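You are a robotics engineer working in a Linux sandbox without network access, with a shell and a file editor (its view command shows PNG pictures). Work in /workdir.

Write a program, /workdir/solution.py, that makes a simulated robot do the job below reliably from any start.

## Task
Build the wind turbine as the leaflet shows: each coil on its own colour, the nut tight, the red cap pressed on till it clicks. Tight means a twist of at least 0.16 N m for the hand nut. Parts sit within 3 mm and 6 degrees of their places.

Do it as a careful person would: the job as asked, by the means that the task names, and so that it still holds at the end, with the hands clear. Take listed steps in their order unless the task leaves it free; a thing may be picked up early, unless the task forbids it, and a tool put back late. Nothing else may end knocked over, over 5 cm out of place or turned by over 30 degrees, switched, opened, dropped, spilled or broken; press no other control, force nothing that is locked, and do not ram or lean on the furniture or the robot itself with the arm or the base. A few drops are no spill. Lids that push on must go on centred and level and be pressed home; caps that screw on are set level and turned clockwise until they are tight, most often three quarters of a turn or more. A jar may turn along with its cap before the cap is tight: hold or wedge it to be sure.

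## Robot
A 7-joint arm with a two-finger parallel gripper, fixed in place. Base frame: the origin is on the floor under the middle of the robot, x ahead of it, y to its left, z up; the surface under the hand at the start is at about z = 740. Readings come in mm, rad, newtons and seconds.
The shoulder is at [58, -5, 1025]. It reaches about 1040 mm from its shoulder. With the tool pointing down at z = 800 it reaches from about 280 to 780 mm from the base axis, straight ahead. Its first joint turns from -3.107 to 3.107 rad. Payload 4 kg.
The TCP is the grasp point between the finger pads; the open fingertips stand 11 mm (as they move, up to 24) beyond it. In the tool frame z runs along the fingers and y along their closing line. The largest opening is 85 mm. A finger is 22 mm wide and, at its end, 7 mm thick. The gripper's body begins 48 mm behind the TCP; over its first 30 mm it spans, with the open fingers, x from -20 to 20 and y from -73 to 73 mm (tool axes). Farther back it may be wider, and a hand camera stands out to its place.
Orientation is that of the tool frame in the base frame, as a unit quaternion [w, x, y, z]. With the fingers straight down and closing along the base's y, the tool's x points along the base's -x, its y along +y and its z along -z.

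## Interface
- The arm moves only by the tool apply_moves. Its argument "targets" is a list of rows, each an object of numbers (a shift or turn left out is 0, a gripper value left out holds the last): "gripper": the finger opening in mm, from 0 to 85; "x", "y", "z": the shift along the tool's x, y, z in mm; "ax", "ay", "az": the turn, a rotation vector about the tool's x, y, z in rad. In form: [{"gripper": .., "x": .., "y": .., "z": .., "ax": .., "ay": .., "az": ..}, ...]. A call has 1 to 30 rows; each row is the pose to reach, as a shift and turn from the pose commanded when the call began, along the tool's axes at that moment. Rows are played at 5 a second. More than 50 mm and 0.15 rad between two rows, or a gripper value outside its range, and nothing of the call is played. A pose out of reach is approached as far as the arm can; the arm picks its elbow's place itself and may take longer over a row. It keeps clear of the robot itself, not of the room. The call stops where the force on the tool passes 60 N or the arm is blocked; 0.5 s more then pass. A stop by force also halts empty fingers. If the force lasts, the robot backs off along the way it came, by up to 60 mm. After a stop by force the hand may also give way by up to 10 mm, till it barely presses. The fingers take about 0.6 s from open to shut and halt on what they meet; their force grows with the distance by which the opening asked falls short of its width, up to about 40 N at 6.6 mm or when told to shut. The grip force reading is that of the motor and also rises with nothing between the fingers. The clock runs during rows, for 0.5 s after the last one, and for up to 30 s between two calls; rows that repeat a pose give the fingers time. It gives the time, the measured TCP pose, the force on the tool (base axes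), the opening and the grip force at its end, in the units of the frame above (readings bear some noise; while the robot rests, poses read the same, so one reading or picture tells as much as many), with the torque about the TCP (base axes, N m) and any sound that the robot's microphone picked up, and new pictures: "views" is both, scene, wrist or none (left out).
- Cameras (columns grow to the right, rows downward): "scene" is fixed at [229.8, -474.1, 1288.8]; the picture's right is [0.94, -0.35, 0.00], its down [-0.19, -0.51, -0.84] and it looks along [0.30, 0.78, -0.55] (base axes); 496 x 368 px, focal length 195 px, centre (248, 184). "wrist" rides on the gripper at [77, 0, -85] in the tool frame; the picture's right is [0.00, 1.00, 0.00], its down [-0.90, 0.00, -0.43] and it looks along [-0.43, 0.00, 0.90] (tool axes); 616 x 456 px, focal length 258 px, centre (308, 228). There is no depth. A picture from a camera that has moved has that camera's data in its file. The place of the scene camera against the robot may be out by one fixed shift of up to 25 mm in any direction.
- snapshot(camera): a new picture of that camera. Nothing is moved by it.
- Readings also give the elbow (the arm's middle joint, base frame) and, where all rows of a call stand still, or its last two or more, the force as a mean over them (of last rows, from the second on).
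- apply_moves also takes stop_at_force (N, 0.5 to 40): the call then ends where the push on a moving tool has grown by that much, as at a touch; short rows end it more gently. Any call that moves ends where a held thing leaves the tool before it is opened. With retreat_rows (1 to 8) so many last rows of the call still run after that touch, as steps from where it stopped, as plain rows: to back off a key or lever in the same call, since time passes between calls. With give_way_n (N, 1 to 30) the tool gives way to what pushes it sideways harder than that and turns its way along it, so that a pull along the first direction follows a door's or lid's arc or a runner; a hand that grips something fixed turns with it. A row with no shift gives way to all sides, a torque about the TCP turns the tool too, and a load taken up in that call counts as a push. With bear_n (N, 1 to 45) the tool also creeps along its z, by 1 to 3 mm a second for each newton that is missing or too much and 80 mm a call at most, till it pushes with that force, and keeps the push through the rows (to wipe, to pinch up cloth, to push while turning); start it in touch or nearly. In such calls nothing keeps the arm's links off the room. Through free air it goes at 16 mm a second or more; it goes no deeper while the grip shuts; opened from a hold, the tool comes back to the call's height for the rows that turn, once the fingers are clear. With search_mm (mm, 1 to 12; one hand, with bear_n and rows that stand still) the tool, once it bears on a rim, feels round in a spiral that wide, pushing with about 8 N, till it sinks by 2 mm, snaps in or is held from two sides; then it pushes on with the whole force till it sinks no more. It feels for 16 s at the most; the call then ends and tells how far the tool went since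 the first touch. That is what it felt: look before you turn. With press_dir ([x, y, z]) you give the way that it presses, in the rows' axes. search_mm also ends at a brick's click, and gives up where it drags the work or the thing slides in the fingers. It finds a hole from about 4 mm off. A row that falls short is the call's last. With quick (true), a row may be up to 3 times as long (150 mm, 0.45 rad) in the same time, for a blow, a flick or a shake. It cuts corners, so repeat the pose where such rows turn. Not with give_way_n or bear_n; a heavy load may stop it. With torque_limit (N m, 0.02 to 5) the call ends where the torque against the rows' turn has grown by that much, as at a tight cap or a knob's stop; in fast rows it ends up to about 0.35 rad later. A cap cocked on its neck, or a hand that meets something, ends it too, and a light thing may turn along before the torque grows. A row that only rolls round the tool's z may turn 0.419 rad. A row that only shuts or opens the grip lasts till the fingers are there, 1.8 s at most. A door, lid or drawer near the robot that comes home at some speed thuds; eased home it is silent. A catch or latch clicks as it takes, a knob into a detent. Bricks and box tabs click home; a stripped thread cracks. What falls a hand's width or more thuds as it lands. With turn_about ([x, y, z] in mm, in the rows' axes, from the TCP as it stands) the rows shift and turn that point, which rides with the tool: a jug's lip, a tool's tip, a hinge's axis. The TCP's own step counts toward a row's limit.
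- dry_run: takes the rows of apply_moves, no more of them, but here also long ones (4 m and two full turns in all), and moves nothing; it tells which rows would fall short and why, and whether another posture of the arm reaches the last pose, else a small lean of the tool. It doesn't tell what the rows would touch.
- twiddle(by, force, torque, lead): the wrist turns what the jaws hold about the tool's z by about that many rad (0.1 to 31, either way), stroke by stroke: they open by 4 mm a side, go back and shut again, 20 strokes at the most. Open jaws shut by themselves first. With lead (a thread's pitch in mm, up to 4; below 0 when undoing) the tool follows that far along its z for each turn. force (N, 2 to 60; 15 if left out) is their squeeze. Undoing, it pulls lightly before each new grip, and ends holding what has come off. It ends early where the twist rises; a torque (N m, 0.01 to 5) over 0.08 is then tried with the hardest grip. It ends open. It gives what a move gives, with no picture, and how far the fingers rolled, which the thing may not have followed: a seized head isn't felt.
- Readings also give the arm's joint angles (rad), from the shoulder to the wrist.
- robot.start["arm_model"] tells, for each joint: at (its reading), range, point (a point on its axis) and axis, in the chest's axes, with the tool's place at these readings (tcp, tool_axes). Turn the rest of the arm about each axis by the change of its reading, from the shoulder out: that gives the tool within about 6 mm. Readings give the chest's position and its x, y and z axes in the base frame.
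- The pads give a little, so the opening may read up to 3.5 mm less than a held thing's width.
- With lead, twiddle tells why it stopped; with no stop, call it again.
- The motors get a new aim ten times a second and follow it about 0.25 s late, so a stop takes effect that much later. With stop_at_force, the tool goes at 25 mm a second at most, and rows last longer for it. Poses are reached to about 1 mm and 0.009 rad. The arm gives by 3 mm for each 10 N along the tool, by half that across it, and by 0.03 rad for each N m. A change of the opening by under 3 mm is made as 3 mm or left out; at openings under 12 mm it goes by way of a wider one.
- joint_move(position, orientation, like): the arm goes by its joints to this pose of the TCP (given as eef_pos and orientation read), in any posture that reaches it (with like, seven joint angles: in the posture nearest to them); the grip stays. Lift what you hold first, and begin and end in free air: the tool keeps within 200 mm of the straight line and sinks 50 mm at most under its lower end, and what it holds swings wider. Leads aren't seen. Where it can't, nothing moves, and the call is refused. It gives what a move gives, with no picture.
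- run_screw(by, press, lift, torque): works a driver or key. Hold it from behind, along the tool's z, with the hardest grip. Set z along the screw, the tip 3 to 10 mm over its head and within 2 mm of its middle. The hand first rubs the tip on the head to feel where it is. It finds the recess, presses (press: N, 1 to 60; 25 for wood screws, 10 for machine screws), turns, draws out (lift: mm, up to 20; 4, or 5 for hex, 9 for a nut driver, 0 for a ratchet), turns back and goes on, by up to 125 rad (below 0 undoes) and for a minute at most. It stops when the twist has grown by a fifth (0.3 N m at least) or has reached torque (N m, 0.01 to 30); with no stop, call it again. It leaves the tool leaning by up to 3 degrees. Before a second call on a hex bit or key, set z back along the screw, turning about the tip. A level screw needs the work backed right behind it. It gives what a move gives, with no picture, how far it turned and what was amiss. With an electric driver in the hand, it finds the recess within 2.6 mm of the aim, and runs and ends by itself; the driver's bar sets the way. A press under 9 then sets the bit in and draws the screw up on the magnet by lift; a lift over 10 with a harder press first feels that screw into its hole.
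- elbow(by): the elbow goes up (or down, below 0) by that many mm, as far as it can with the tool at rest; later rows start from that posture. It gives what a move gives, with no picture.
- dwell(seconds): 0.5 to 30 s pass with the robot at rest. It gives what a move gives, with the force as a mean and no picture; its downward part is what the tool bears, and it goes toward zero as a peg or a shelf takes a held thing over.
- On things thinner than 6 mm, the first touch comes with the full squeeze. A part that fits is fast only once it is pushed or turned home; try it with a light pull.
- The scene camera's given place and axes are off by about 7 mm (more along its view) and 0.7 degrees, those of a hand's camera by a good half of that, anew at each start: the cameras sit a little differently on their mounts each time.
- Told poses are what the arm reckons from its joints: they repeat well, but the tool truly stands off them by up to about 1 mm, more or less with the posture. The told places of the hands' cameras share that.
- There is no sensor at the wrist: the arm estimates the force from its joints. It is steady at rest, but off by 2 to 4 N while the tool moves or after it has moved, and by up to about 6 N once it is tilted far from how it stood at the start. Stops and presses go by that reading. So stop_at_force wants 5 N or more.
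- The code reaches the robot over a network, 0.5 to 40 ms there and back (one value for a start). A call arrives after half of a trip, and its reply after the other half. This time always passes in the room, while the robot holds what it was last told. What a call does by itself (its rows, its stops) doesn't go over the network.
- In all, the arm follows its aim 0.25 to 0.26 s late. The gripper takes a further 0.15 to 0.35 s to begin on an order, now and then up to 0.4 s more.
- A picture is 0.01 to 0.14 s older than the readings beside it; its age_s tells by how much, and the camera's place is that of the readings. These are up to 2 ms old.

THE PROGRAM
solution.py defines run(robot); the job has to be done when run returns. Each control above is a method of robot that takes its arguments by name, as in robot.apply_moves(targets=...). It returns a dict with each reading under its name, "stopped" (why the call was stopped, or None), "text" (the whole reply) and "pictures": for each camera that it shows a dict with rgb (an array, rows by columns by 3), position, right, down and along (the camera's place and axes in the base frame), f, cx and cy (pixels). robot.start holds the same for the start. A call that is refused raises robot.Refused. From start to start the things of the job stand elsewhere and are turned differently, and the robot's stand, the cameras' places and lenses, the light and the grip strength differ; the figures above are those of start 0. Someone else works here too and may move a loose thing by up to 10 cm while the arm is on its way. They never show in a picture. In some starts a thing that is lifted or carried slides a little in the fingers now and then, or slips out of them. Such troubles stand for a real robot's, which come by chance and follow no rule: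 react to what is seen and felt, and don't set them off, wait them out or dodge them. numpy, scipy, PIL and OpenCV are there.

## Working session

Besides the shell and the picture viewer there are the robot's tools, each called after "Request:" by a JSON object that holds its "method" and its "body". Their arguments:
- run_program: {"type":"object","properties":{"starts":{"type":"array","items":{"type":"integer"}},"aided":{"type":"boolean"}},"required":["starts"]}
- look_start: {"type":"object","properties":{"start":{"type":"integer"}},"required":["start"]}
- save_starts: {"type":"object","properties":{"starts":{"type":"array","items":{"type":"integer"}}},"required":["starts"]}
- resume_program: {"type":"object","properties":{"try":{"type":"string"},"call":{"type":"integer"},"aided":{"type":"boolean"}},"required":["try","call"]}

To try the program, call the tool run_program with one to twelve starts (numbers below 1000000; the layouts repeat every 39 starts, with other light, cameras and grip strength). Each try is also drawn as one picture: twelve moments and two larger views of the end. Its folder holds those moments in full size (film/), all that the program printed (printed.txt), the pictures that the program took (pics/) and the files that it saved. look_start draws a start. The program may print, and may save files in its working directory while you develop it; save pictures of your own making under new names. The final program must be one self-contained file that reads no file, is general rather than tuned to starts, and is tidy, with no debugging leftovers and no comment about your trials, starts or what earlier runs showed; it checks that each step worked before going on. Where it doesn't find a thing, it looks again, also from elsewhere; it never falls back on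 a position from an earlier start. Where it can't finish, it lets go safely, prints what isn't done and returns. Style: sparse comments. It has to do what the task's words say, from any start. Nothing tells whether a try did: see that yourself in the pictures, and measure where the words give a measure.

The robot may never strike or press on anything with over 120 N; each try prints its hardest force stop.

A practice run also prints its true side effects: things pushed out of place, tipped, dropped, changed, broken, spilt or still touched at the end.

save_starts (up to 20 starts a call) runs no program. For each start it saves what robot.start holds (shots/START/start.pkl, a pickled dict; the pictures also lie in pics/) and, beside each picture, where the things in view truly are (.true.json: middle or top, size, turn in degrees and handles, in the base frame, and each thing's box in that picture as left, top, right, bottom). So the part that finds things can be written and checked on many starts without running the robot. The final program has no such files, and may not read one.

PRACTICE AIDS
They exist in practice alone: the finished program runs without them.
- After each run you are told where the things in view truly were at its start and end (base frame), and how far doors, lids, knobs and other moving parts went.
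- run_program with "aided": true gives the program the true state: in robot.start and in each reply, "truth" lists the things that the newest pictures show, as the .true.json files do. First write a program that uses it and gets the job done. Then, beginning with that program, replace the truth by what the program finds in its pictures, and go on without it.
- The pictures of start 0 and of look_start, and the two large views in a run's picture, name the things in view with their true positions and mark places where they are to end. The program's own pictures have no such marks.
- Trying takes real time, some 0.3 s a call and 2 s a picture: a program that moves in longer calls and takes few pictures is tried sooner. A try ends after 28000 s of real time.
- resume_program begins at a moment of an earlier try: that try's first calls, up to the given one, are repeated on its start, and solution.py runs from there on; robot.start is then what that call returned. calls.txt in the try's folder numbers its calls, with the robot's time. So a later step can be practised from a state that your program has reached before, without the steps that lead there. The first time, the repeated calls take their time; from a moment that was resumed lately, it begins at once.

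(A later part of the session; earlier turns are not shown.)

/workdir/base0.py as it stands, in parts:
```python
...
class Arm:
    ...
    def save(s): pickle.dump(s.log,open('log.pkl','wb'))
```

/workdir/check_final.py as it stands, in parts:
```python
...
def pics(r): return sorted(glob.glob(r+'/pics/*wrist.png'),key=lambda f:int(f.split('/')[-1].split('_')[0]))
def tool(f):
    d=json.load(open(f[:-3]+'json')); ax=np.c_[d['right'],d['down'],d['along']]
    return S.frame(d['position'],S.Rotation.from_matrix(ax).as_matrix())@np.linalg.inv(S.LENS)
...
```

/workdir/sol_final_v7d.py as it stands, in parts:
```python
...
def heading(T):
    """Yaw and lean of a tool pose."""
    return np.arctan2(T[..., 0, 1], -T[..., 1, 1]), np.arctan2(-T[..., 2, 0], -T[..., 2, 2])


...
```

Request:
{"method": "run_program", "body": {"starts": [242,318,905,2718,16180,31415,250000,777001]}}

```text
start 242: the program ran to its end; ended at 1113 s after 492 calls; force stops 0; side effects: none; picture: runs/044_start242/film.png
truly, at the start (base frame, mm): turbine base middle [725.0, 182.0, 864.0], turned -180.0 degrees; red coil middle [459.0, 315.0, 748.0], turned 133.0 degrees; yellow coil middle [469.0, 453.0, 748.0], turned 62.0 degrees; blue coil middle [542.0, 95.0, 748.0], turned -89.0 degrees; red coil middle [572.0, 288.0, 748.0], turned -99.0 degrees; yellow coil middle [480.0, 101.0, 748.0], turned 106.0 degrees; blue coil middle [598.0, 489.0, 748.0], turned 31.0 degrees; ball bearing middle [550.0, 402.0, 746.0], turned 0.0 degrees; magnet disc middle [748.0, 421.0, 753.0], turned -91.0 degrees; wind scoop middle [518.0, 186.0, 775.0], turned -130.0 degrees; wind scoop middle [568.0, -264.0, 775.0], turned 100.0 degrees; wind scoop middle [506.0, -147.0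, 775.0], turned -91.0 degrees; wind scoop middle [565.0, 9.0, 775.0], turned -86.0 degrees; wind scoop middle [567.0, -90.0, 775.0], turned -100.0 degrees; wind scoop middle [501.0, 10.0, 775.0], turned -88.0 degrees; pegged disc middle [725.0, -54.0, 751.0], turned -49.0 degrees
truly, at the end (base frame, mm): turbine base middle [670.0, 166.0, 864.0], turned -177.0 degrees; magnet disc middle [670.0, 173.0, 793.0], turned -176.0 degrees; wind scoop middle [622.0, 159.0, 823.0], turned -175.0 degrees; wind scoop middle [681.0, 222.0, 823.0], turned 64.0 degrees; wind scoop middle [634.0, 208.0, 888.0], turned 124.0 degrees; wind scoop middle [659.0, 124.0, 888.0], turned -117.0 degrees; pegged disc middle [670.0, 173.0, 859.0], turned -56.0 degrees; cover disc middle [670.0, 173.0, 924.0], turned -56.0 degrees; ball bearing middle [670.0, 173.0, 942.0], turned -160.0 degrees; brass collar middle [670.0, 173.0, 954.0], turned -64.0 degrees; hand nut middle [670.0, 173.0, 969.0], turned -125.0 degrees; rain cap middle [670.0, 173.0, 988.0], turned 120.0 degrees
Not done: the nut may not be tight

start 318: the program ran to its end; ended at 1015 s after 493 calls; force stops 0; side effects: none; picture: runs/044_start318/film.png
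truly, at the start (base frame, mm): turbine base middle [727.0, 31.0, 864.0], turned -92.0 degrees; red coil middle [472.0, 357.0, 748.0], turned 106.0 degrees; yellow coil middle [572.0, 27.0, 748.0], turned 26.0 degrees; blue coil middle [502.0, 68.0, 748.0], turned -10.0 degrees; red coil middle [534.0, 310.0, 748.0], turned -167.0 degrees; yellow coil middle [489.0, 5.0, 748.0], turned -88.0 degrees; blue coil middle [504.0, 150.0, 748.0], turned 17.0 degrees; ball bearing middle [811.0, 404.0, 746.0], turned -139.0 degrees; magnet disc middle [705.0, 260.0, 753.0], turned -73.0 degrees; wind scoop middle [445.0, -114.0, 775.0], turned 147.0 degrees; wind scoop middle [474.0, -238.0, 775.0], turned -31.0 degrees; wind scoop middle [679.0, -369.0, 775.0], turned 71.0 degrees; wind scoop middle [536.0, -72.0, 775.0], turned -138.0 degrees; wind scoop middle [562.0, -206.0, 775.0], turned -108.0 degrees; wind scoop middle [574.0, -431.0, 775.0], turned 73.0 degrees; pegged disc middle [697.0, -171.0, 751.0], turned 180.0 degrees
truly, at the end (base frame, mm): turbine base middle [699.0, 30.0, 864.0], turned -94.0 degrees; magnet disc middle [691.0, 30.0, 793.0], turned -94.0 degrees; wind scoop middle [653.0, -1.0, 888.0], turned -154.0 degrees; wind scoop middle [644.0, 48.0, 823.0], turned 145.0 degrees; wind scoop middle [699.0, -20.0, 823.0], turned -94.0 degrees; pegged disc middle [692.0, 30.0, 859.0], turned 146.0 degrees; cover disc middle [692.0, 30.0, 924.0], turned -94.0 degrees
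The turbine is built.

start 905: the program ran to its end; ended at 1132 s after 527 calls; force stops 0; side effects: none; picture: runs/044_start905/film.png
truly, at the start (base frame, mm): turbine base middle [725.0, 182.0, 864.0], turned -180.0 degrees; red coil middle [459.0, 315.0, 748.0], turned 133.0 degrees; yellow coil middle [469.0, 453.0, 748.0], turned 62.0 degrees; blue coil middle [542.0, 95.0, 748.0], turned -89.0 degrees; red coil middle [572.0, 288.0, 748.0], turned -99.0 degrees; yellow coil middle [480.0, 101.0, 748.0], turned 106.0 degrees; blue coil middle [598.0, 489.0, 748.0], turned 31.0 degrees; ball bearing middle [550.0, 402.0, 746.0], turned 0.0 degrees; magnet disc middle [748.0, 421.0, 753.0], turned -91.0 degrees; wind scoop middle [518.0, 186.0, 775.0], turned -130.0 degrees; wind scoop middle [568.0, -264.0, 775.0], turned 100.0 degrees; wind scoop middle [506.0, -147.0, 775.0], turned -91.0 degrees; wind scoop middle [565.0, 9.0, 775.0], turned -86.0 degrees; wind scoop middle [567.0, -90.0, 775.0], turned -100.0 degrees; wind scoop middle [501.0, 10.0, 775.0], turned -88.0 degrees; pegged disc middle [725.0, -54.0, 751.0], turned -49.0 degrees
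truly, at the end (base frame, mm): turbine base middle [669.0, 166.0, 864.0], turned -176.0 degrees; magnet disc middle [668.0, 174.0, 793.0], turned -177.0 degrees; wind scoop middle [620.0, 159.0, 823.0], turned -176.0 degrees; wind scoop middle [632.0, 209.0, 888.0], turned 123.0 degrees; wind scoop middle [656.0, 125.0, 888.0], turned -117.0 degrees; pegged disc middle [669.0, 174.0, 859.0], turned -57.0 degrees; cover disc middle [668.0, 174.0, 924.0], turned -57.0 degrees
The turbine is built.

start 2718: the program ran to its end; ended at 985 s after 464 calls; force stops 0; side effects: none; picture: runs/044_start2718/film.png
truly, at the start (base frame, mm): turbine base middle [685.0, -20.0, 864.0], turned -90.0 degrees; red coil middle [526.0, 98.0, 748.0], turned -60.0 degrees; yellow coil middle [503.0, -1.0, 748.0], turned -89.0 degrees; blue coil middle [454.0, 62.0, 748.0], turned -138.0 degrees; red coil middle [455.0, 125.0, 748.0], turned 165.0 degrees; yellow coil middle [448.0, -18.0, 748.0], turned -85.0 degrees; blue coil middle [533.0, 258.0, 748.0], turned -128.0 degrees; ball bearing middle [440.0, 253.0, 746.0], turned 27.0 degrees; magnet disc middle [679.0, 208.0, 753.0], turned -74.0 degrees; wind scoop middle [436.0, -117.0, 775.0], turned -12.0 degrees; wind scoop middle [385.0, -354.0, 775.0], turned 75.0 degrees; wind scoop middle [460.0, -369.0, 775.0], turned 121.0 degrees; wind scoop middle [551.0, -159.0, 775.0], turned -87.0 degrees; wind scoop middle [478.0, -182.0, 775.0], turned 173.0 degrees; wind scoop middle [558.0, -443.0, 775.0], turned 77.0 degrees; pegged disc middle [675.0, -282.0, 751.0], turned -86.0 degrees
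truly, at the end (base frame, mm): turbine base middle [685.0, -20.0, 864.0], turned -90.0 degrees; ball bearing middle [679.0, -20.0, 942.0], turned -55.0 degrees; magnet disc middle [678.0, -21.0, 793.0], turned -91.0 degrees; wind scoop middle [689.0, -71.0, 823.0], turned -91.0 degrees; wind scoop middle [641.0, -55.0, 888.0], turned -151.0 degrees; wind scoop middle [631.0, -6.0, 823.0], turned 150.0 degrees; pegged disc middle [679.0, -21.0, 859.0], turned -91.0 degrees; cover disc middle [679.0, -20.0, 924.0], turned -91.0 degrees; hand nut middle [678.0, -20.0, 968.0], turned 118.0 degrees; rain cap middle [678.0, -20.0, 988.0], turned -85.0 degrees
The turbine is built.

start 16180: the program ran to its end; ended at 1046 s after 503 calls; force stops 0; side effects: none; picture: runs/044_start16180/film.png
truly, at the start (base frame, mm): turbine base middle [692.0, 97.0, 864.0], turned -92.0 degrees; red coil middle [473.0, 414.0, 748.0], turned 54.0 degrees; yellow coil middle [428.0, 270.0, 748.0], turned 146.0 degrees; blue coil middle [445.0, 163.0, 748.0], turned -92.0 degrees; red coil middle [408.0, 343.0, 748.0], turned -129.0 degrees; yellow coil middle [428.0, 54.0, 748.0], turned -87.0 degrees; blue coil middle [392.0, 108.0, 748.0], turned -176.0 degrees; ball bearing middle [494.0, 217.0, 746.0], turned -103.0 degrees; magnet disc middle [668.0, 309.0, 753.0], turned -73.0 degrees; wind scoop middle [417.0, -20.0, 775.0], turned -94.0 degrees; wind scoop middle [412.0, -173.0, 775.0], turned 29.0 degrees; wind scoop middle [518.0, -139.0, 775.0], turned -37.0 degrees; wind scoop middle [490.0, -43.0, 775.0], turned -70.0 degrees; wind scoop middle [504.0, -340.0, 775.0], turned -70.0 degrees; wind scoop middle [804.0, -346.0, 775.0],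 turned 147.0 degrees; pegged disc middle [699.0, -136.0, 751.0], turned 5.0 degrees
truly, at the end (base frame, mm): turbine base middle [692.0, 97.0, 864.0], turned -92.0 degrees; ball bearing middle [686.0, 96.0, 942.0], turned -150.0 degrees; magnet disc middle [686.0, 96.0, 793.0], turned -92.0 degrees; wind scoop middle [676.0, 147.0, 888.0], turned 88.0 degrees; wind scoop middle [723.0, 129.0, 823.0], turned 29.0 degrees; wind scoop middle [638.0, 113.0, 823.0], turned 148.0 degrees; pegged disc middle [686.0, 97.0, 859.0], turned 28.0 degrees; cover disc middle [685.0, 96.0, 924.0], turned 28.0 degrees; hand nut middle [685.0, 97.0, 968.0], turned 21.0 degrees; rain cap middle [685.0, 97.0, 988.0], turned 129.0 degrees
The turbine is built.

start 31415: the program ran to its end; ended at 987 s after 461 calls; force stops 0; side effects: none; picture: runs/044_start31415/film.png
truly, at the start (base frame, mm): turbine base middle [583.0, 54.0, 864.0], turned -90.0 degrees; red coil middle [368.0, 146.0, 748.0], turned 144.0 degrees; yellow coil middle [453.0, 237.0, 748.0], turned 86.0 degrees; blue coil middle [369.0, 81.0, 748.0], turned -153.0 degrees; red coil middle [374.0, 364.0, 748.0], turned -128.0 degrees; yellow coil middle [374.0, -1.0, 748.0], turned 146.0 degrees; blue coil middle [447.0, 321.0, 748.0], turned 47.0 degrees; ball bearing middle [453.0, 162.0, 746.0], turned 147.0 degrees; magnet disc middle [600.0, 265.0, 753.0], turned -78.0 degrees; wind scoop middle [443.0, -70.0, 775.0], turned -94.0 degrees; wind scoop middle [363.0, -154.0, 775.0], turned -101.0 degrees; wind scoop middle [376.0, -306.0, 775.0], turned -134.0 degrees; wind scoop middle [529.0, -375.0, 775.0], turned -34.0 degrees; wind scoop middle [450.0, -160.0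, 775.0], turned -84.0 degrees; wind scoop middle [625.0, -416.0, 775.0], turned 32.0 degrees; pegged disc middle [610.0, -160.0, 751.0], turned -50.0 degrees
truly, at the end (base frame, mm): turbine base middle [583.0, 54.0, 864.0], turned -90.0 degrees; ball bearing middle [577.0, 53.0, 942.0], turned -164.0 degrees; magnet disc middle [576.0, 53.0, 793.0], turned -89.0 degrees; wind scoop middle [540.0, 19.0, 888.0], turned -150.0 degrees; wind scoop middle [565.0, 102.0, 888.0], turned 90.0 degrees; wind scoop middle [613.0, 88.0, 823.0], turned 31.0 degrees; wind scoop middle [528.0, 67.0, 823.0], turned 150.0 degrees; pegged disc middle [576.0, 53.0, 859.0], turned 150.0 degrees; cover disc middle [576.0, 53.0, 924.0], turned 30.0 degrees; hand nut middle [576.0, 54.0, 968.0], turned 16.0 degrees; rain cap middle [576.0, 54.0, 988.0], turned 63.0 degrees
The turbine is built.

start 250000: the program ran to its end; ended at 819 s after 403 calls; force stops 0; side effects: none; picture: runs/044_start250000/film.png
truly, at the start (base frame, mm): turbine base middle [547.0, 150.0, 864.0], turned -90.0 degrees; red coil middle [398.0, 531.0, 748.0], turned -107.0 degrees; yellow coil middle [382.0, 299.0, 748.0], turned -82.0 degrees; blue coil middle [354.0, 371.0, 748.0], turned -81.0 degrees; red coil middle [317.0, 230.0, 748.0], turned -61.0 degrees; yellow coil middle [366.0, 123.0, 748.0], turned -77.0 degrees; blue coil middle [296.0, 310.0, 748.0], turned -135.0 degrees; ball bearing middle [415.0, -7.0, 746.0], turned -10.0 degrees; magnet disc middle [569.0, 371.0, 753.0], turned -60.0 degrees; wind scoop middle [327.0, 11.0, 775.0], turned 143.0 degrees; wind scoop middle [318.0, -170.0, 775.0], turned -176.0 degrees; wind scoop middle [408.0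, -309.0, 775.0], turned 98.0 degrees; wind scoop middle [329.0, -98.0, 775.0], turned 47.0 degrees; wind scoop middle [408.0, -77.0, 775.0], turned -92.0 degrees; wind scoop middle [415.0, -191.0, 775.0], turned -94.0 degrees; pegged disc middle [568.0, -95.0, 751.0], turned -33.0 degrees
truly, at the end (base frame, mm): turbine base middle [547.0, 150.0, 864.0], turned -90.0 degrees; ball bearing middle [540.0, 150.0, 942.0], turned -67.0 degrees; magnet disc middle [539.0, 150.0, 793.0], turned -92.0 degrees; wind scoop middle [502.0, 118.0, 888.0], turned -153.0 degrees; wind scoop middle [493.0, 167.0, 823.0], turned 148.0 degrees; wind scoop middle [531.0, 200.0, 888.0], turned 87.0 degrees; wind scoop middle [549.0, 101.0, 823.0], turned -91.0 degrees; pegged disc middle [540.0, 151.0, 859.0], turned 27.0 degrees; cover disc middle [540.0, 150.0, 924.0], turned 28.0 degrees; hand nut middle [540.0, 150.0, 968.0], turned -12.0 degrees; rain cap middle [540.0, 150.0, 988.0], turned -146.0 degrees
The turbine is built.

start 777001: the program ran to its end; ended at 2625 s after 1032 calls; force stops 0; side effects: none; picture: runs/044_start777001/film.png
truly, at the start (base frame, mm): turbine base middle [697.0, 50.0, 864.0], turned -90.0 degrees; red coil middle [599.0, 252.0, 748.0], turned -1.0 degrees; yellow coil middle [517.0, 82.0, 748.0], turned -154.0 degrees; blue coil middle [572.0, -69.0, 748.0], turned -177.0 degrees; red coil middle [462.0, 351.0, 748.0], turned 9.0 degrees; yellow coil middle [484.0, 201.0, 748.0], turned 10.0 degrees; blue coil middle [538.0, 312.0, 748.0], turned -116.0 degrees; ball bearing middle [553.0, 198.0, 746.0], turned -48.0 degrees; magnet disc middle [742.0, 259.0, 753.0], turned -73.0 degrees; wind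 scoop middle [471.0, -79.0, 775.0], turned 109.0 degrees; wind scoop middle [843.0, -390.0, 775.0], turned 135.0 degrees; wind scoop middle [465.0, -211.0, 775.0], turned -136.0 degrees; wind scoop middle [560.0, -245.0, 775.0], turned 174.0 degrees; wind scoop middle [472.0, -346.0, 775.0], turned 128.0 degrees; wind scoop middle [681.0, -408.0, 775.0], turned 9.0 degrees; pegged disc middle [732.0, -158.0, 751.0], turned 7.0 degrees
truly, at the end (base frame, mm): turbine base middle [697.0, 50.0, 864.0], turned -90.0 degrees; ball bearing middle [553.0, 198.0, 746.0], turned -48.0 degrees; magnet disc middle [690.0, 50.0, 793.0], turned 32.0 degrees; wind scoop middle [641.0, 62.0, 823.0], turned 152.0 degrees; wind scoop middle [843.0, -390.0, 775.0], turned 135.0 degrees; wind scoop middle [654.0, 14.0, 888.0], turned -148.0 degrees; wind scoop middle [553.0, -348.0, 775.0], turned 10.0 degrees; pegged disc middle [690.0, 50.0, 859.0], turned 32.0 degrees; cover disc middle [683.0, 492.0, 751.0], turned 67.0 degrees; brass collar middle [518.0, 142.0, 746.0], turned -125.0 degrees; rain cap middle [556.0, -171.0, 750.0], turned 135.0 degrees
Not done: stopped, since the scoop did not go down; not built in: 1 x bearing, 1 x bush, 1 x nut, 1 x cap, 2 x scoop, 1 x cover disc
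```

```bash
cd /workdir; OMP_NUM_THREADS=1 python3 - <<'E'
from check_final import *
r='runs/044_start777001'
fs=pics(r); T=[tool(f) for f in fs]
over=[abs(t[2,3]-1040)<4 and abs(S.heading(t)[1]+25*S.DEG)<0.02 and abs(S.heading(t)[0])<0.03 for t in T]
print([i for i in range(1,len(fs)) if over[i] and not over[i-1]],len(fs))
for i in range(85,175):
    if not over[i]: print(i,fs[i].split('/')[-1],T[i][:3,3].round(1),np.round(np.array(S.heading(T[i]))/S.DEG))
E
ls runs/044_start777001; ls runs/044_start777001/pics | head -5; cat runs/044_start777001/pics/$(ls runs/044_start777001/pics | grep json | sed -n 30p)
```

```text
[1, 19, 61, 96] 311
85 244_wrist.png [661.8  98.4 805.7] [70. -0.]
86 247_wrist.png [662.3  98.5 781.5] [70. -0.]
87 250_wrist.png [662.5  98.9 831.5] [70. -0.]
88 252_wrist.png [462.7 350.7 847.5] [-0.  0.]
89 255_wrist.png [462.7 350.9 794.9] [-0.  0.]
90 258_wrist.png [462.6 351.1 765.2] [-0.  0.]
91 261_wrist.png [717.8   1.1 807.4] [-10.  -0.]
92 264_wrist.png [7.185e+02 7.000e-01 7.831e+02] [-10.  -0.]
93 267_wrist.png [717.8   1.1 832.2] [-10.   0.]
94 270_wrist.png [513.7   7.3 850.4] [90. 35.]
95 272_wrist.png [514.    6.5 797.4] [90. 35.]
104 294_wrist.png [ 619.2   49.3 1039. ] [  0. -22.]
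105 297_wrist.png [ 482.7 -153.1  878.7] [116.  15.]
106 299_wrist.png [ 507.5 -153.2  879.1] [51.  5.]
107 301_wrist.png [ 456.7 -227.7  944.5] [-19. -25.]
108 303_wrist.png [ 507.3 -152.7  878.8] [-89.   5.]
109 305_wrist.png [ 506.9 -153.1  879.1] [-154.   15.]
110 310_wrist.png [ 5.142e+02 -3.000e-01  8.503e+02] [135.  15.]
111 313_wrist.png [513.7 -25.5 850.4] [70.  5.]
112 315_wrist.png [514.2  25.1 850.8] [-70.   5.]
113 318_wrist.png [513.8  -1.2 850.1] [-135.   15.]
114 321_wrist.png [514.5   7.5 849. ] [85. 35.]
115 324_wrist.png [514.7   7.7 797.1] [85. 35.]
116 327_wrist.png [515.    7.1 767.3] [85. 35.]
117 330_wrist.png [ 686.1   56.  1023.1] [120.  35.]
118 334_wrist.png [686.5  55.9 794.9] [120.  35.]
119 337_wrist.png [666.8  91.7 851.5] [120.  35.]
120 341_wrist.png [ 689.4   41.7 1035.1] [-96.  35.]
121 344_wrist.png [734.9 260.5 860.3] [161.  35.]
122 346_wrist.png [734.7 261.6 808.3] [161.  35.]
123 349_wrist.png [735.  260.9 778.4] [161.  35.]
124 354_wrist.png [ 688.6   42.8 1035.9] [-96.  35.]
125 359_wrist.png [688.7  42.8 819.4] [-96.  35.]
126 362_wrist.png [684.4   2.4 875.4] [-96.  35.]
127 364_wrist.png [ 471.3 -224.5  881.2] [-148.   -0.]
128 366_wrist.png [ 471.2 -224.5  829.3] [-148.   -0.]
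129 369_wrist.png [ 470.9 -224.7  799.3] [-148.   -0.]
130 373_wrist.png [714.   -4.4 871.7] [-103.    0.]
131 377_wrist.png [716.1  -3.8 847.6] [-101.    0.]
132 380_wrist.png [716.1  -3.6 897. ] [-101.    0.]
133 383_wrist.png [ 483.  -160.   881.6] [105.  -0.]
134 385_wrist.png [ 482.3 -159.8  829.8] [105.   0.]
135 388_wrist.png [ 482.5 -159.5  799.6] [105.   0.]
136 392_wrist.png [629.8  52.7 871.8] [139.  -0.]
137 395_wrist.png [630.6  52.4 847.5] [139.  -0.]
138 398_wrist.png [629.9  53.  897.6] [139.  -0.]
139 402_wrist.png [ 456.4 -345.6  882.2] [103.  -0.]
140 404_wrist.png [ 456.8 -345.6  830. ] [103.  -0.]
141 407_wrist.png [ 456.7 -345.   800.1] [104.  -0.]
142 410_wrist.png [726.7 101.4 871.5] [8. 0.]
143 413_wrist.png [727.2 101.5 841. ] [ 8. -0.]
144 416_wrist.png [726.9 101.6 890.8] [ 8. -0.]
145 418_wrist.png [ 689.8   43.2 1033. ] [-88.  35.]
146 420_wrist.png [ 728.6 -164.   857.8] [-113.   35.]
147 422_wrist.png [ 728.8 -164.   805.4] [-113.   35.]
148 425_wrist.png [ 728.8 -164.   775.5] [-113.   35.]
149 429_wrist.png [ 690.    42.6 1032.1] [-88.  35.]
150 433_wrist.png [690.1  42.7 883.2] [-88.  35.]
151 436_wrist.png [691.7   2.4 940.5] [-88.  35.]
152 438_wrist.png [ 558.5 -259.5  881.8] [-6. -0.]
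153 440_wrist.png [ 558.9 -260.5  829.6] [-6.  0.]
154 443_wrist.png [ 558.9 -259.8  799.2] [-6.  0.]
155 446_wrist.png [661.3   1.4 936.2] [33. -0.]
156 449_wrist.png [662.5   1.4 912.2] [33.  0.]
157 453_wrist.png [661.9   1.5 961.4] [33.  0.]
158 455_wrist.png [ 675.  -394.1  883.6] [  9. -18.]
159 457_wrist.png [ 674.5 -394.4  831.7] [  9. -18.]
160 460_wrist.png [ 674.9 -394.4  801.9] [  9. -18.]
161 463_wrist.png [ 536.9 -339.7  825.9] [ 29. -18.]
162 466_wrist.png [ 536.9 -339.6  806.3] [ 29. -18.]
163 468_wrist.png [ 537.  -339.4  818.1] [ 29. -18.]
164 475_wrist.png [ 533.5 -338.   806.1] [ 30. -18.]
165 477_wrist.png [ 533.2 -337.5  817.4] [ 30. -18.]
166 483_wrist.png [ 537.4 -335.6  806.5] [ 29. -18.]
167 485_wrist.png [ 537.2 -335.1  817.5] [ 29. -18.]
168 492_wrist.png [ 536.8 -335.5  806.6] [ 31. -18.]
169 494_wrist.png [ 536.6 -335.4  817.5] [ 31. -18.]
170 500_wrist.png [ 539.5 -339.3  806. ] [ 27. -18.]
171 506_wrist.png [ 536.3 -339.8  825.8] [ 29. -18.]
172 509_wrist.png [ 536.8 -339.9  807.7] [ 29. -18.]
173 511_wrist.png [ 536.7 -340.1  819.3] [ 29. -18.]
174 518_wrist.png [ 539.  -336.7  807.8] [ 29. -18.]
calls.txt
film
film.png
pics
printed.txt
solution.py
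000_scene.json
000_scene.png
000_wrist.json
000_wrist.png
006_wrist.json
{"position": [659.2, 48.9, 1145.9], "right": [-0.0001, -1.0, -0.0024], "down": [-0.9984, -0.0, 0.0575], "along": [-0.0575, 0.0023, -0.9984], "f": 257.9, "cx": 308.0, "cy": 228.0, "age_s": 0.048}
```

View /workdir/runs/044_start777001/film.png

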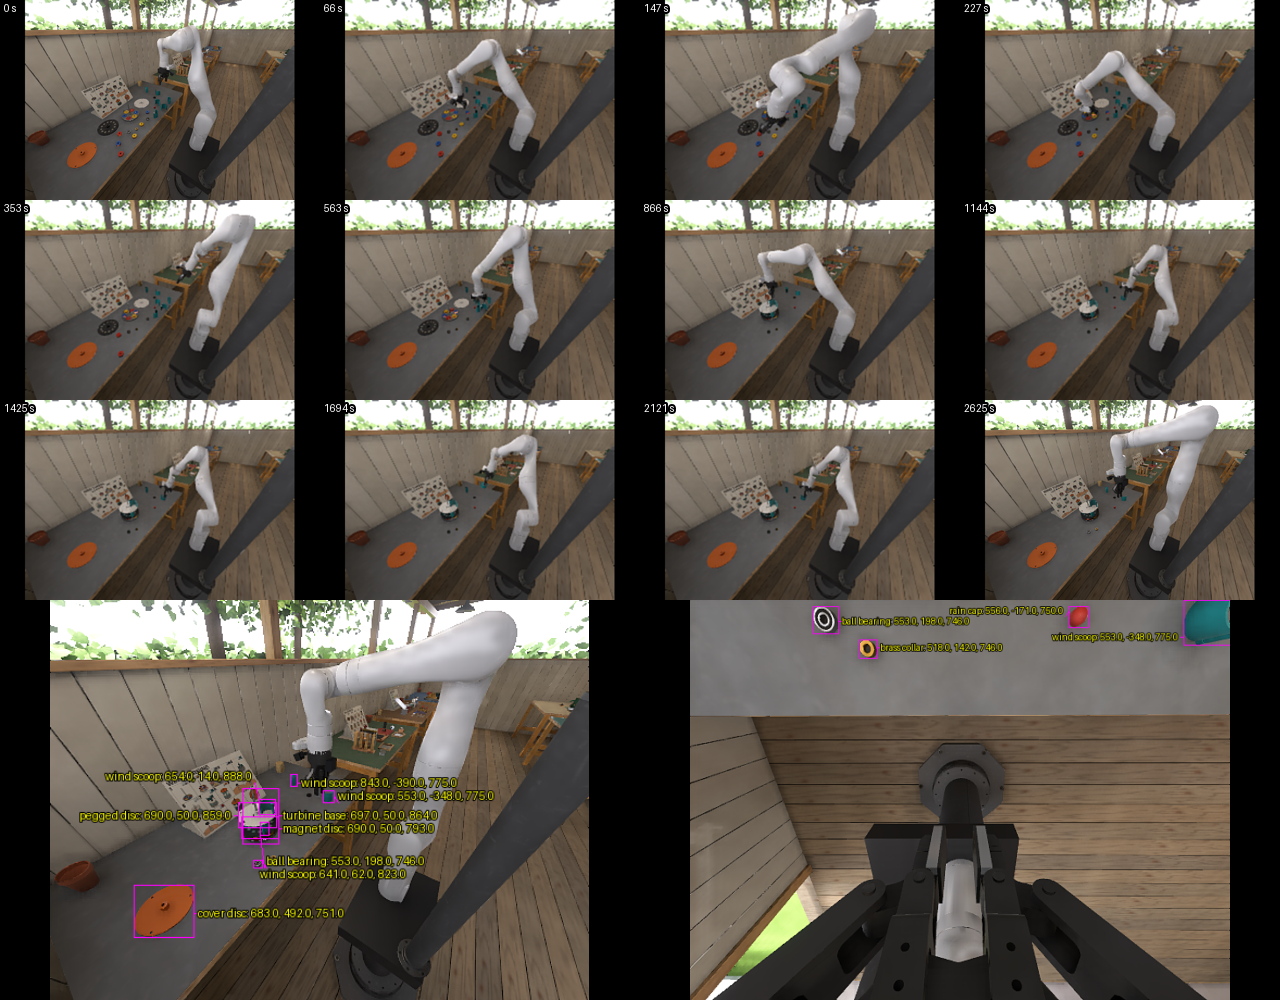

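```bash
cd /workdir && OMP_NUM_THREADS=1 python3 - <<'E'
from check_final import *
r='runs/044_start777001'
fs=pics(r); T=[tool(f) for f in fs]
ims=[]
for i in (160,161,162,172,250,309):
    im=Image.open(fs[i]).convert('RGB').crop((158,20,458,340)).resize((600,640),Image.LANCZOS); ImageDraw.Draw(im).text((3,3),f"#{i} z{T[i][2,3]:.1f}",fill=(0,255,0)); ims.append(np.array(im))
Image.fromarray(np.vstack([np.hstack(ims[:3]),np.hstack(ims[3:])])).save('v/a.png')
print([round(T[i][2,3],1) for i in range(160,311)])
E
```

```text
[np.float64(801.9), np.float64(825.9), np.float64(806.3), np.float64(818.1), np.float64(806.1), np.float64(817.4), np.float64(806.5), np.float64(817.5), np.float64(806.6), np.float64(817.5), np.float64(806.0), np.float64(825.8), np.float64(807.7), np.float64(819.3), np.float64(807.8), np.float64(818.8), np.float64(807.7), np.float64(819.1), np.float64(807.6), np.float64(818.9), np.float64(807.9), np.float64(825.3), np.float64(807.9), np.float64(819.2), np.float64(807.8), np.float64(819.2), np.float64(807.8), np.float64(818.6), np.float64(807.8), np.float64(818.9), np.float64(807.9), np.float64(824.8), np.float64(807.9), np.float64(819.8), np.float64(808.0), np.float64(818.9), np.float64(807.9), np.float64(819.3), np.float64(807.6), np.float64(819.2), np.float64(808.0), np.float64(825.0), np.float64(807.9), np.float64(819.6), np.float64(807.9), np.float64(818.9), np.float64(807.6), np.float64(818.6), np.float64(807.9), np.float64(819.1), np.float64(808.0), np.float64(826.2), np.float64(808.0), np.float64(820.0), np.float64(807.7), np.float64(819.0), np.float64(807.8), np.float64(819.1), np.float64(807.7), np.float64(819.3), np.float64(807.5), np.float64(825.4), np.float64(807.8), np.float64(819.1), np.float64(807.5), np.float64(819.3), np.float64(807.9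), np.float64(819.3), np.float64(807.4), np.float64(819.1), np.float64(807.5), np.float64(825.4), np.float64(809.6), np.float64(821.5), np.float64(809.2), np.float64(820.5), np.float64(809.2), np.float64(820.3), np.float64(809.1), np.float64(820.5), np.float64(809.0), np.float64(825.4), np.float64(809.2), np.float64(821.3), np.float64(809.5), np.float64(821.2), np.float64(809.5), np.float64(820.9), np.float64(809.4), np.float64(821.0), np.float64(809.2), np.float64(825.5), np.float64(809.3), np.float64(820.4), np.float64(809.3), np.float64(820.0), np.float64(809.1), np.float64(820.2), np.float64(809.0), np.float64(820.8), np.float64(808.5), np.float64(825.4), np.float64(809.1), np.float64(820.8), np.float64(808.8), np.float64(820.4), np.float64(808.8), np.float64(820.3), np.float64(808.8), np.float64(820.4), np.float64(808.3), np.float64(825.5), np.float64(809.1), np.float64(820.4), np.float64(808.5), np.float64(820.2), np.float64(808.8), np.float64(819.9), np.float64(808.8), np.float64(819.9), np.float64(808.6), np.float64(825.4), np.float64(809.1), np.float64(820.8), np.float64(808.4), np.float64(819.6), np.float64(808.8), np.float64(819.9), np.float64(808.3), np.float64(820.2), np.float64(808.8), np.float64(825.2), np.float64(808.6), np.float64(820.5), np.float64(808.3), np.float64(820.0), np.float64(808.6), np.float64(819.5), np.float64(808.6), np.float64(820.2), np.float64(808.6), np.float64(825.4), np.float64(808.9), np.float64(820.2), np.float64(808.5), np.float64(819.7), np.float64(808.5), np.float64(819.8), np.float64(808.5), np.float64(819.8), np.float64(808.4)]
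```

View /workdir/v/a.png

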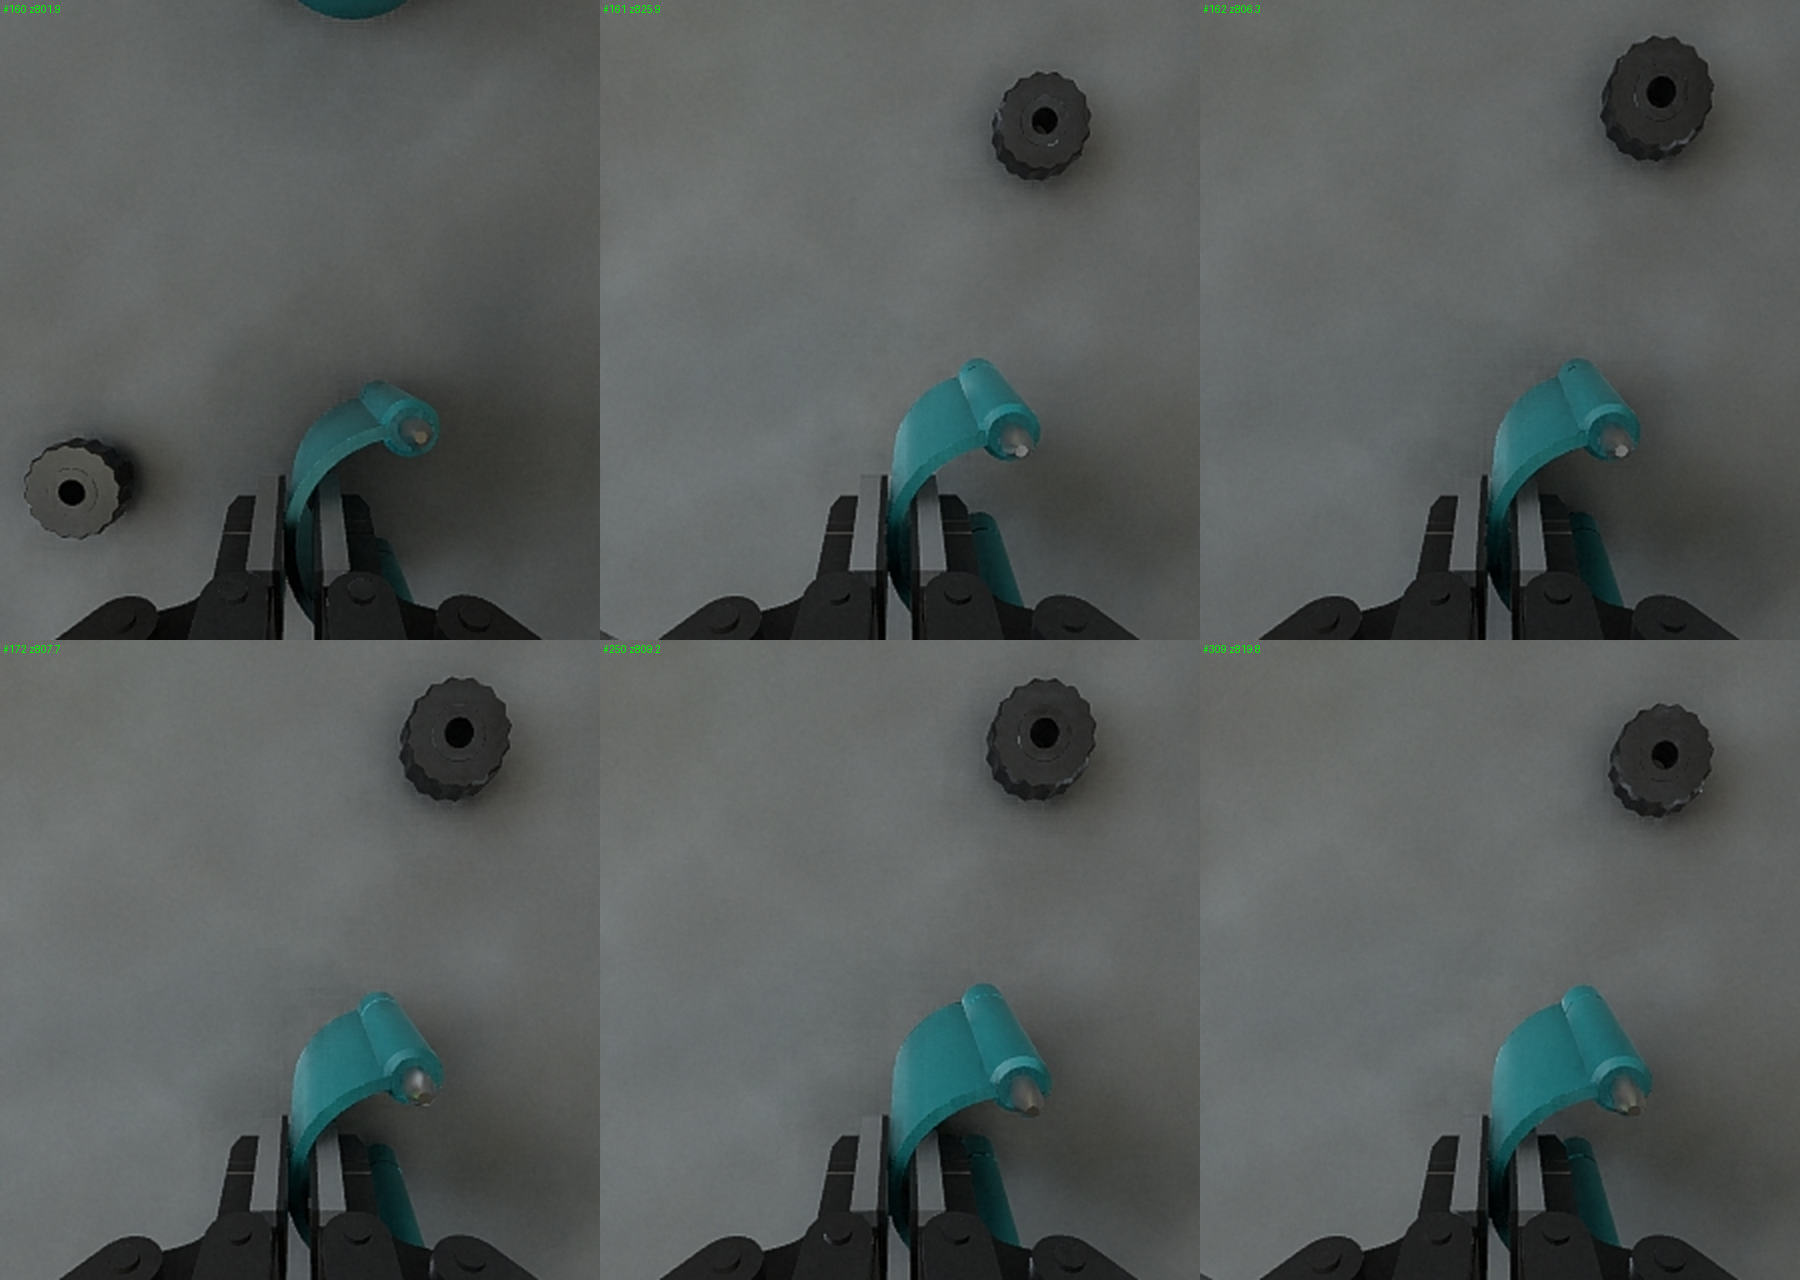

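```bash
cd /workdir && for r in 242 905; do echo $r; grep -n "twiddle" runs/044_start$r/calls.txt | tr '\n' ';'; echo; done; n=$(grep -n twiddle runs/044_start242/calls.txt | head -1 | cut -d: -f1); sed -n "$((n-34)),$((n+12))p" runs/044_start242/calls.txt | awk '{printf "%s %s %s; ", $1,$2,substr($4,1,5)}'; echo; ls runs/044_start242/pics/*wrist.png | tail -14;  OMP_NUM_THREADS=1 python3 - <<'E'
from check_final import *
r='runs/044_start242'
fs=pics(r); T=[tool(f) for f in fs]
ims=[]
for i in range(len(fs)-14,len(fs)):
    print(i,fs[i].split('/')[-1],T[i][:3,3].round(1),np.round(np.array(S.heading(T[i]))/S.DEG))
for i in range(len(fs)-14,len(fs)-2):
    im=Image.open(fs[i]).convert('RGB').crop((228,170,388,330)).resize((320,320),Image.LANCZOS); ImageDraw.Draw(im).text((3,3),f"{fs[i].split('/')[-1]} z{T[i][2,3]:.1f}",fill=(0,255,0)); ims.append(np.array(im))
Image.fromarray(np.vstack([np.hstack(ims[k:k+4]) for k in (0,4,8)])).save('v/a.png')
E
grep -A42 "plan nut" runs/041_start86/log.txt | grep -v "travel\|  pic" | tail -32 | cut -c1-250
```

```text
242
456:456 907.3 s twiddle;457:457 927.8 s twiddle;458:458 947.9 s twiddle;459:459 978.1 s twiddle;460:460 998.2 s twiddle;461:461 1018.4 s twiddle;462:462 1038.3 s twiddle;463:463 1067.8 s twiddle;
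905
505:505 1097.3 s twiddle;
422 827.8 apply; 423 831.0 apply; 424 831.7 apply; 425 832.9 apply; 426 839.5 apply; 427 846.1 apply; 428 852.2 apply; 429 854.2 apply; 430 855.5 apply; 431 858.0 apply; 432 860.3 apply; 433 861.2 apply; 434 863.2 apply; 435 865.2 apply; 436 866.5 apply; 437 868.5 apply; 438 869.8 apply; 439 871.8 apply; 440 873.1 apply; 441 874.8 apply; 442 876.0 apply; 443 878.0 apply; 444 879.3 apply; 445 881.3 apply; 446 882.4 apply; 447 884.4 apply; 448 885.3 apply; 449 886.6 apply; 450 888.8 apply; 451 890.1 apply; 452 892.1 apply; 453 893.5 apply; 454 895.5 apply; 455 896.6 apply; 456 907.3 twidd; 457 927.8 twidd; 458 947.9 twidd; 459 978.1 twidd; 460 998.2 twidd; 461 1018.4 twidd; 462 1038.3 twidd; 463 1067.8 twidd; 464 1069.3 apply; 465 1070.5 apply; 466 1071.2 apply; 467 1075.2 apply; 468 1075.9 apply; 
runs/044_start242/pics/453_wrist.png
runs/044_start242/pics/456_wrist.png
runs/044_start242/pics/459_wrist.png
runs/044_start242/pics/461_wrist.png
runs/044_start242/pics/464_wrist.png
runs/044_start242/pics/469_wrist.png
runs/044_start242/pics/472_wrist.png
runs/044_start242/pics/518_wrist.png
runs/044_start242/pics/520_wrist.png
runs/044_start242/pics/522_wrist.png
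runs/044_start242/pics/525_wrist.png
runs/044_start242/pics/528_wrist.png
runs/044_start242/pics/531_wrist.png
runs/044_start242/pics/544_wrist.png
150 453_wrist.png [664.9 179.2 975.2] [134.  35.]
151 456_wrist.png [ 636.7  207.7 1032.8] [134.  35.]
152 459_wrist.png [ 487.8 -253.3  845.9] [-150.   -0.]
153 461_wrist.png [ 488.1 -252.7  793.9] [-150.   -0.]
154 464_wrist.png [ 488.  -253.1  764.2] [-150.   -0.]
155 469_wrist.png [ 668.5  172.2 1022.8] [-136.   -0.]
156 472_wrist.png [669.5 173.6 993. ] [-136.    1.]
157 518_wrist.png [ 667.3  171.6 1026. ] [12. -2.]
158 520_wrist.png [ 693.5 -277.6  847.8] [-0. -0.]
159 522_wrist.png [ 692.9 -276.9  796.4] [-0. -0.]
160 525_wrist.png [ 693.2 -277.1  766.2] [-0. -0.]
161 528_wrist.png [ 670.1  173.9 1023.4] [-106.   -0.]
162 531_wrist.png [ 670.3  174.2 1004.6] [-106.    0.]
163 544_wrist.png [ 670.8  173.9 1052.2] [-106.    0.]
[525 1095s 1080r]    taken [-0.74, -0.14, -0.13, -0.0, 0.0, 0.0] 0.75 45
[529 1104s 1086r]    track cover disc [-0.61, 0.45, 0.02, 0.0, 0.0, -0.11] 1.0 78
[529 1104s 1086r]    hold [0.0, -0.02, -0.46, -0.0, -0.0, 0.0] 0.93 43 30.7 
[529 1104s 1086r] CHECKPOINT over the seat of nut
[531 1108s 1097r] SHORT stopped in row 13: the force on the tool changed by as much as was asked; the commanded pose now lies on the row's line, as far along as the tool got
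[531 1108s 1097r]    down 8.67 [ 0.3 -1.6  0.6] [0.43, 0.27, 8.67, 0.13, 0.07, -0.26]
[532 1108s 1102r]    hold [-0.0, 0.01, -0.39, 0.0, -0.0, -0.0] 0.47 43 30.7 
[533 1110s 1110r]    roll 0.19 True 0.18 [669.16 171.73 994.88] [2.  0.1 0.2] [-0.15, 0.28, 0.15] 30.7
[533 1110s 1110r]    left 8.663338756167123
[534 1116s 1115r]    roll -5.41 True -5.41 [669.46 170.83 994.78] [ 0.9  0.4 -0.6] [-0.13, -0.06, -0.13] 40.0
[535 1120s 1142r] SHORT stopped in row 6: the torque grew by the amount asked; the commanded pose is now the measured one
[535 1120s 1142r]    roll 5.41 False 1.38 [669.26 171.23 994.58] [1.4 1.  1.8] [-0.29, -0.19, -0.08] 30.7
[535 1120s 1142r]    left 8.388261876725478
[536 1121s 1151r]    roll -0.6 True -0.6 [669.46 171.33 994.68] [ 2.4  2.7 -1.5] [-0.18, 0.28, -0.04] 30.7
[537 1123s 1155r]    roll -0.78 True -0.79 [669.16 171.13 994.38] [ 1.5 -0.1  1.3] [-0.2, 0.19, -0.03] 40.0
[538 1132s 1221r]    roll 5.41 True 5.41 [669.26 171.73 993.28] [ 1.6  0.2 -0.1] [0.02, 0.22, -0.02] 31.1
[538 1132s 1221r]    left 7.430121860954956
[539 1138s 1227r]    roll -5.41 True -5.42 [669.26 170.83 993.18] [1.8 0.1 0.5] [-0.08, 0.15, 0.0] 40.3
[540 1147s 1305r]    roll 5.41 True 5.42 [669.26 171.63 992.18] [ 4.4  2.5 -0.4] [-0.01, 0.17, -0.04] 30.3
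[540 1147s 1305r]    left 6.352399354590005
[541 1153s 1312r]    roll -5.41 True -5.42 [669.06 170.73 992.58] [1.9 1.5 0.6] [-0.3, 0.46, -0.06] 40.3
[542 1164s 1408r]    roll 5.41 True 5.41 [669.26 171.63 991.18] [ 0.8 -1.5  0.7] [0.13, 0.05, 0.11] 31.1
[542 1164s 1408r]    left 5.2755588455455245
[543 1170s 1415r]    roll -5.41 True -5.42 [669.06 170.53 990.78] [0.9 1.4 0. ] [-0.36, 0.06, 0.05] 40.3
[544 1176s 1471r]    roll 5.41 True 5.42 [669.16 171.63 990.58] [ 2.4 -0.8  0.8] [0.14, 0.34, -0.04] 31.1
[544 1176s 1471r]    left 4.197817200353767
[545 1182s 1478r]    roll -5.41 True -5.41 [669.16 171.23 990.08] [ 2.5 -1.3 -1.1] [0.17, 0.46, -0.1] 40.3
[546 1189s 1544r] SHORT stopped in row 11: the torque grew by the amount asked; the commanded pose is now the measured one
[546 1189s 1544r]    roll 5.41 False 3.35 [669.26 171.63 989.28] [ 2.3  1.1 -1.3] [-0.24, 0.39, 0.15] 30.3
[546 1189s 1544r]    left 3.5311799890596434
[547 1190s 1556r]    roll -0.6 True -0.6 [669.26 171.63 989.38] [ 1.3 -1.2  1.3] [0.18, 0.2, 0.06] 30.3
[548 1194s 1563r]    roll -2.75 True -2.76 [669.56 171.33 989.38] [1.9 1.  1. ] [-0.26, 0.41, -0.18] 40.3
```

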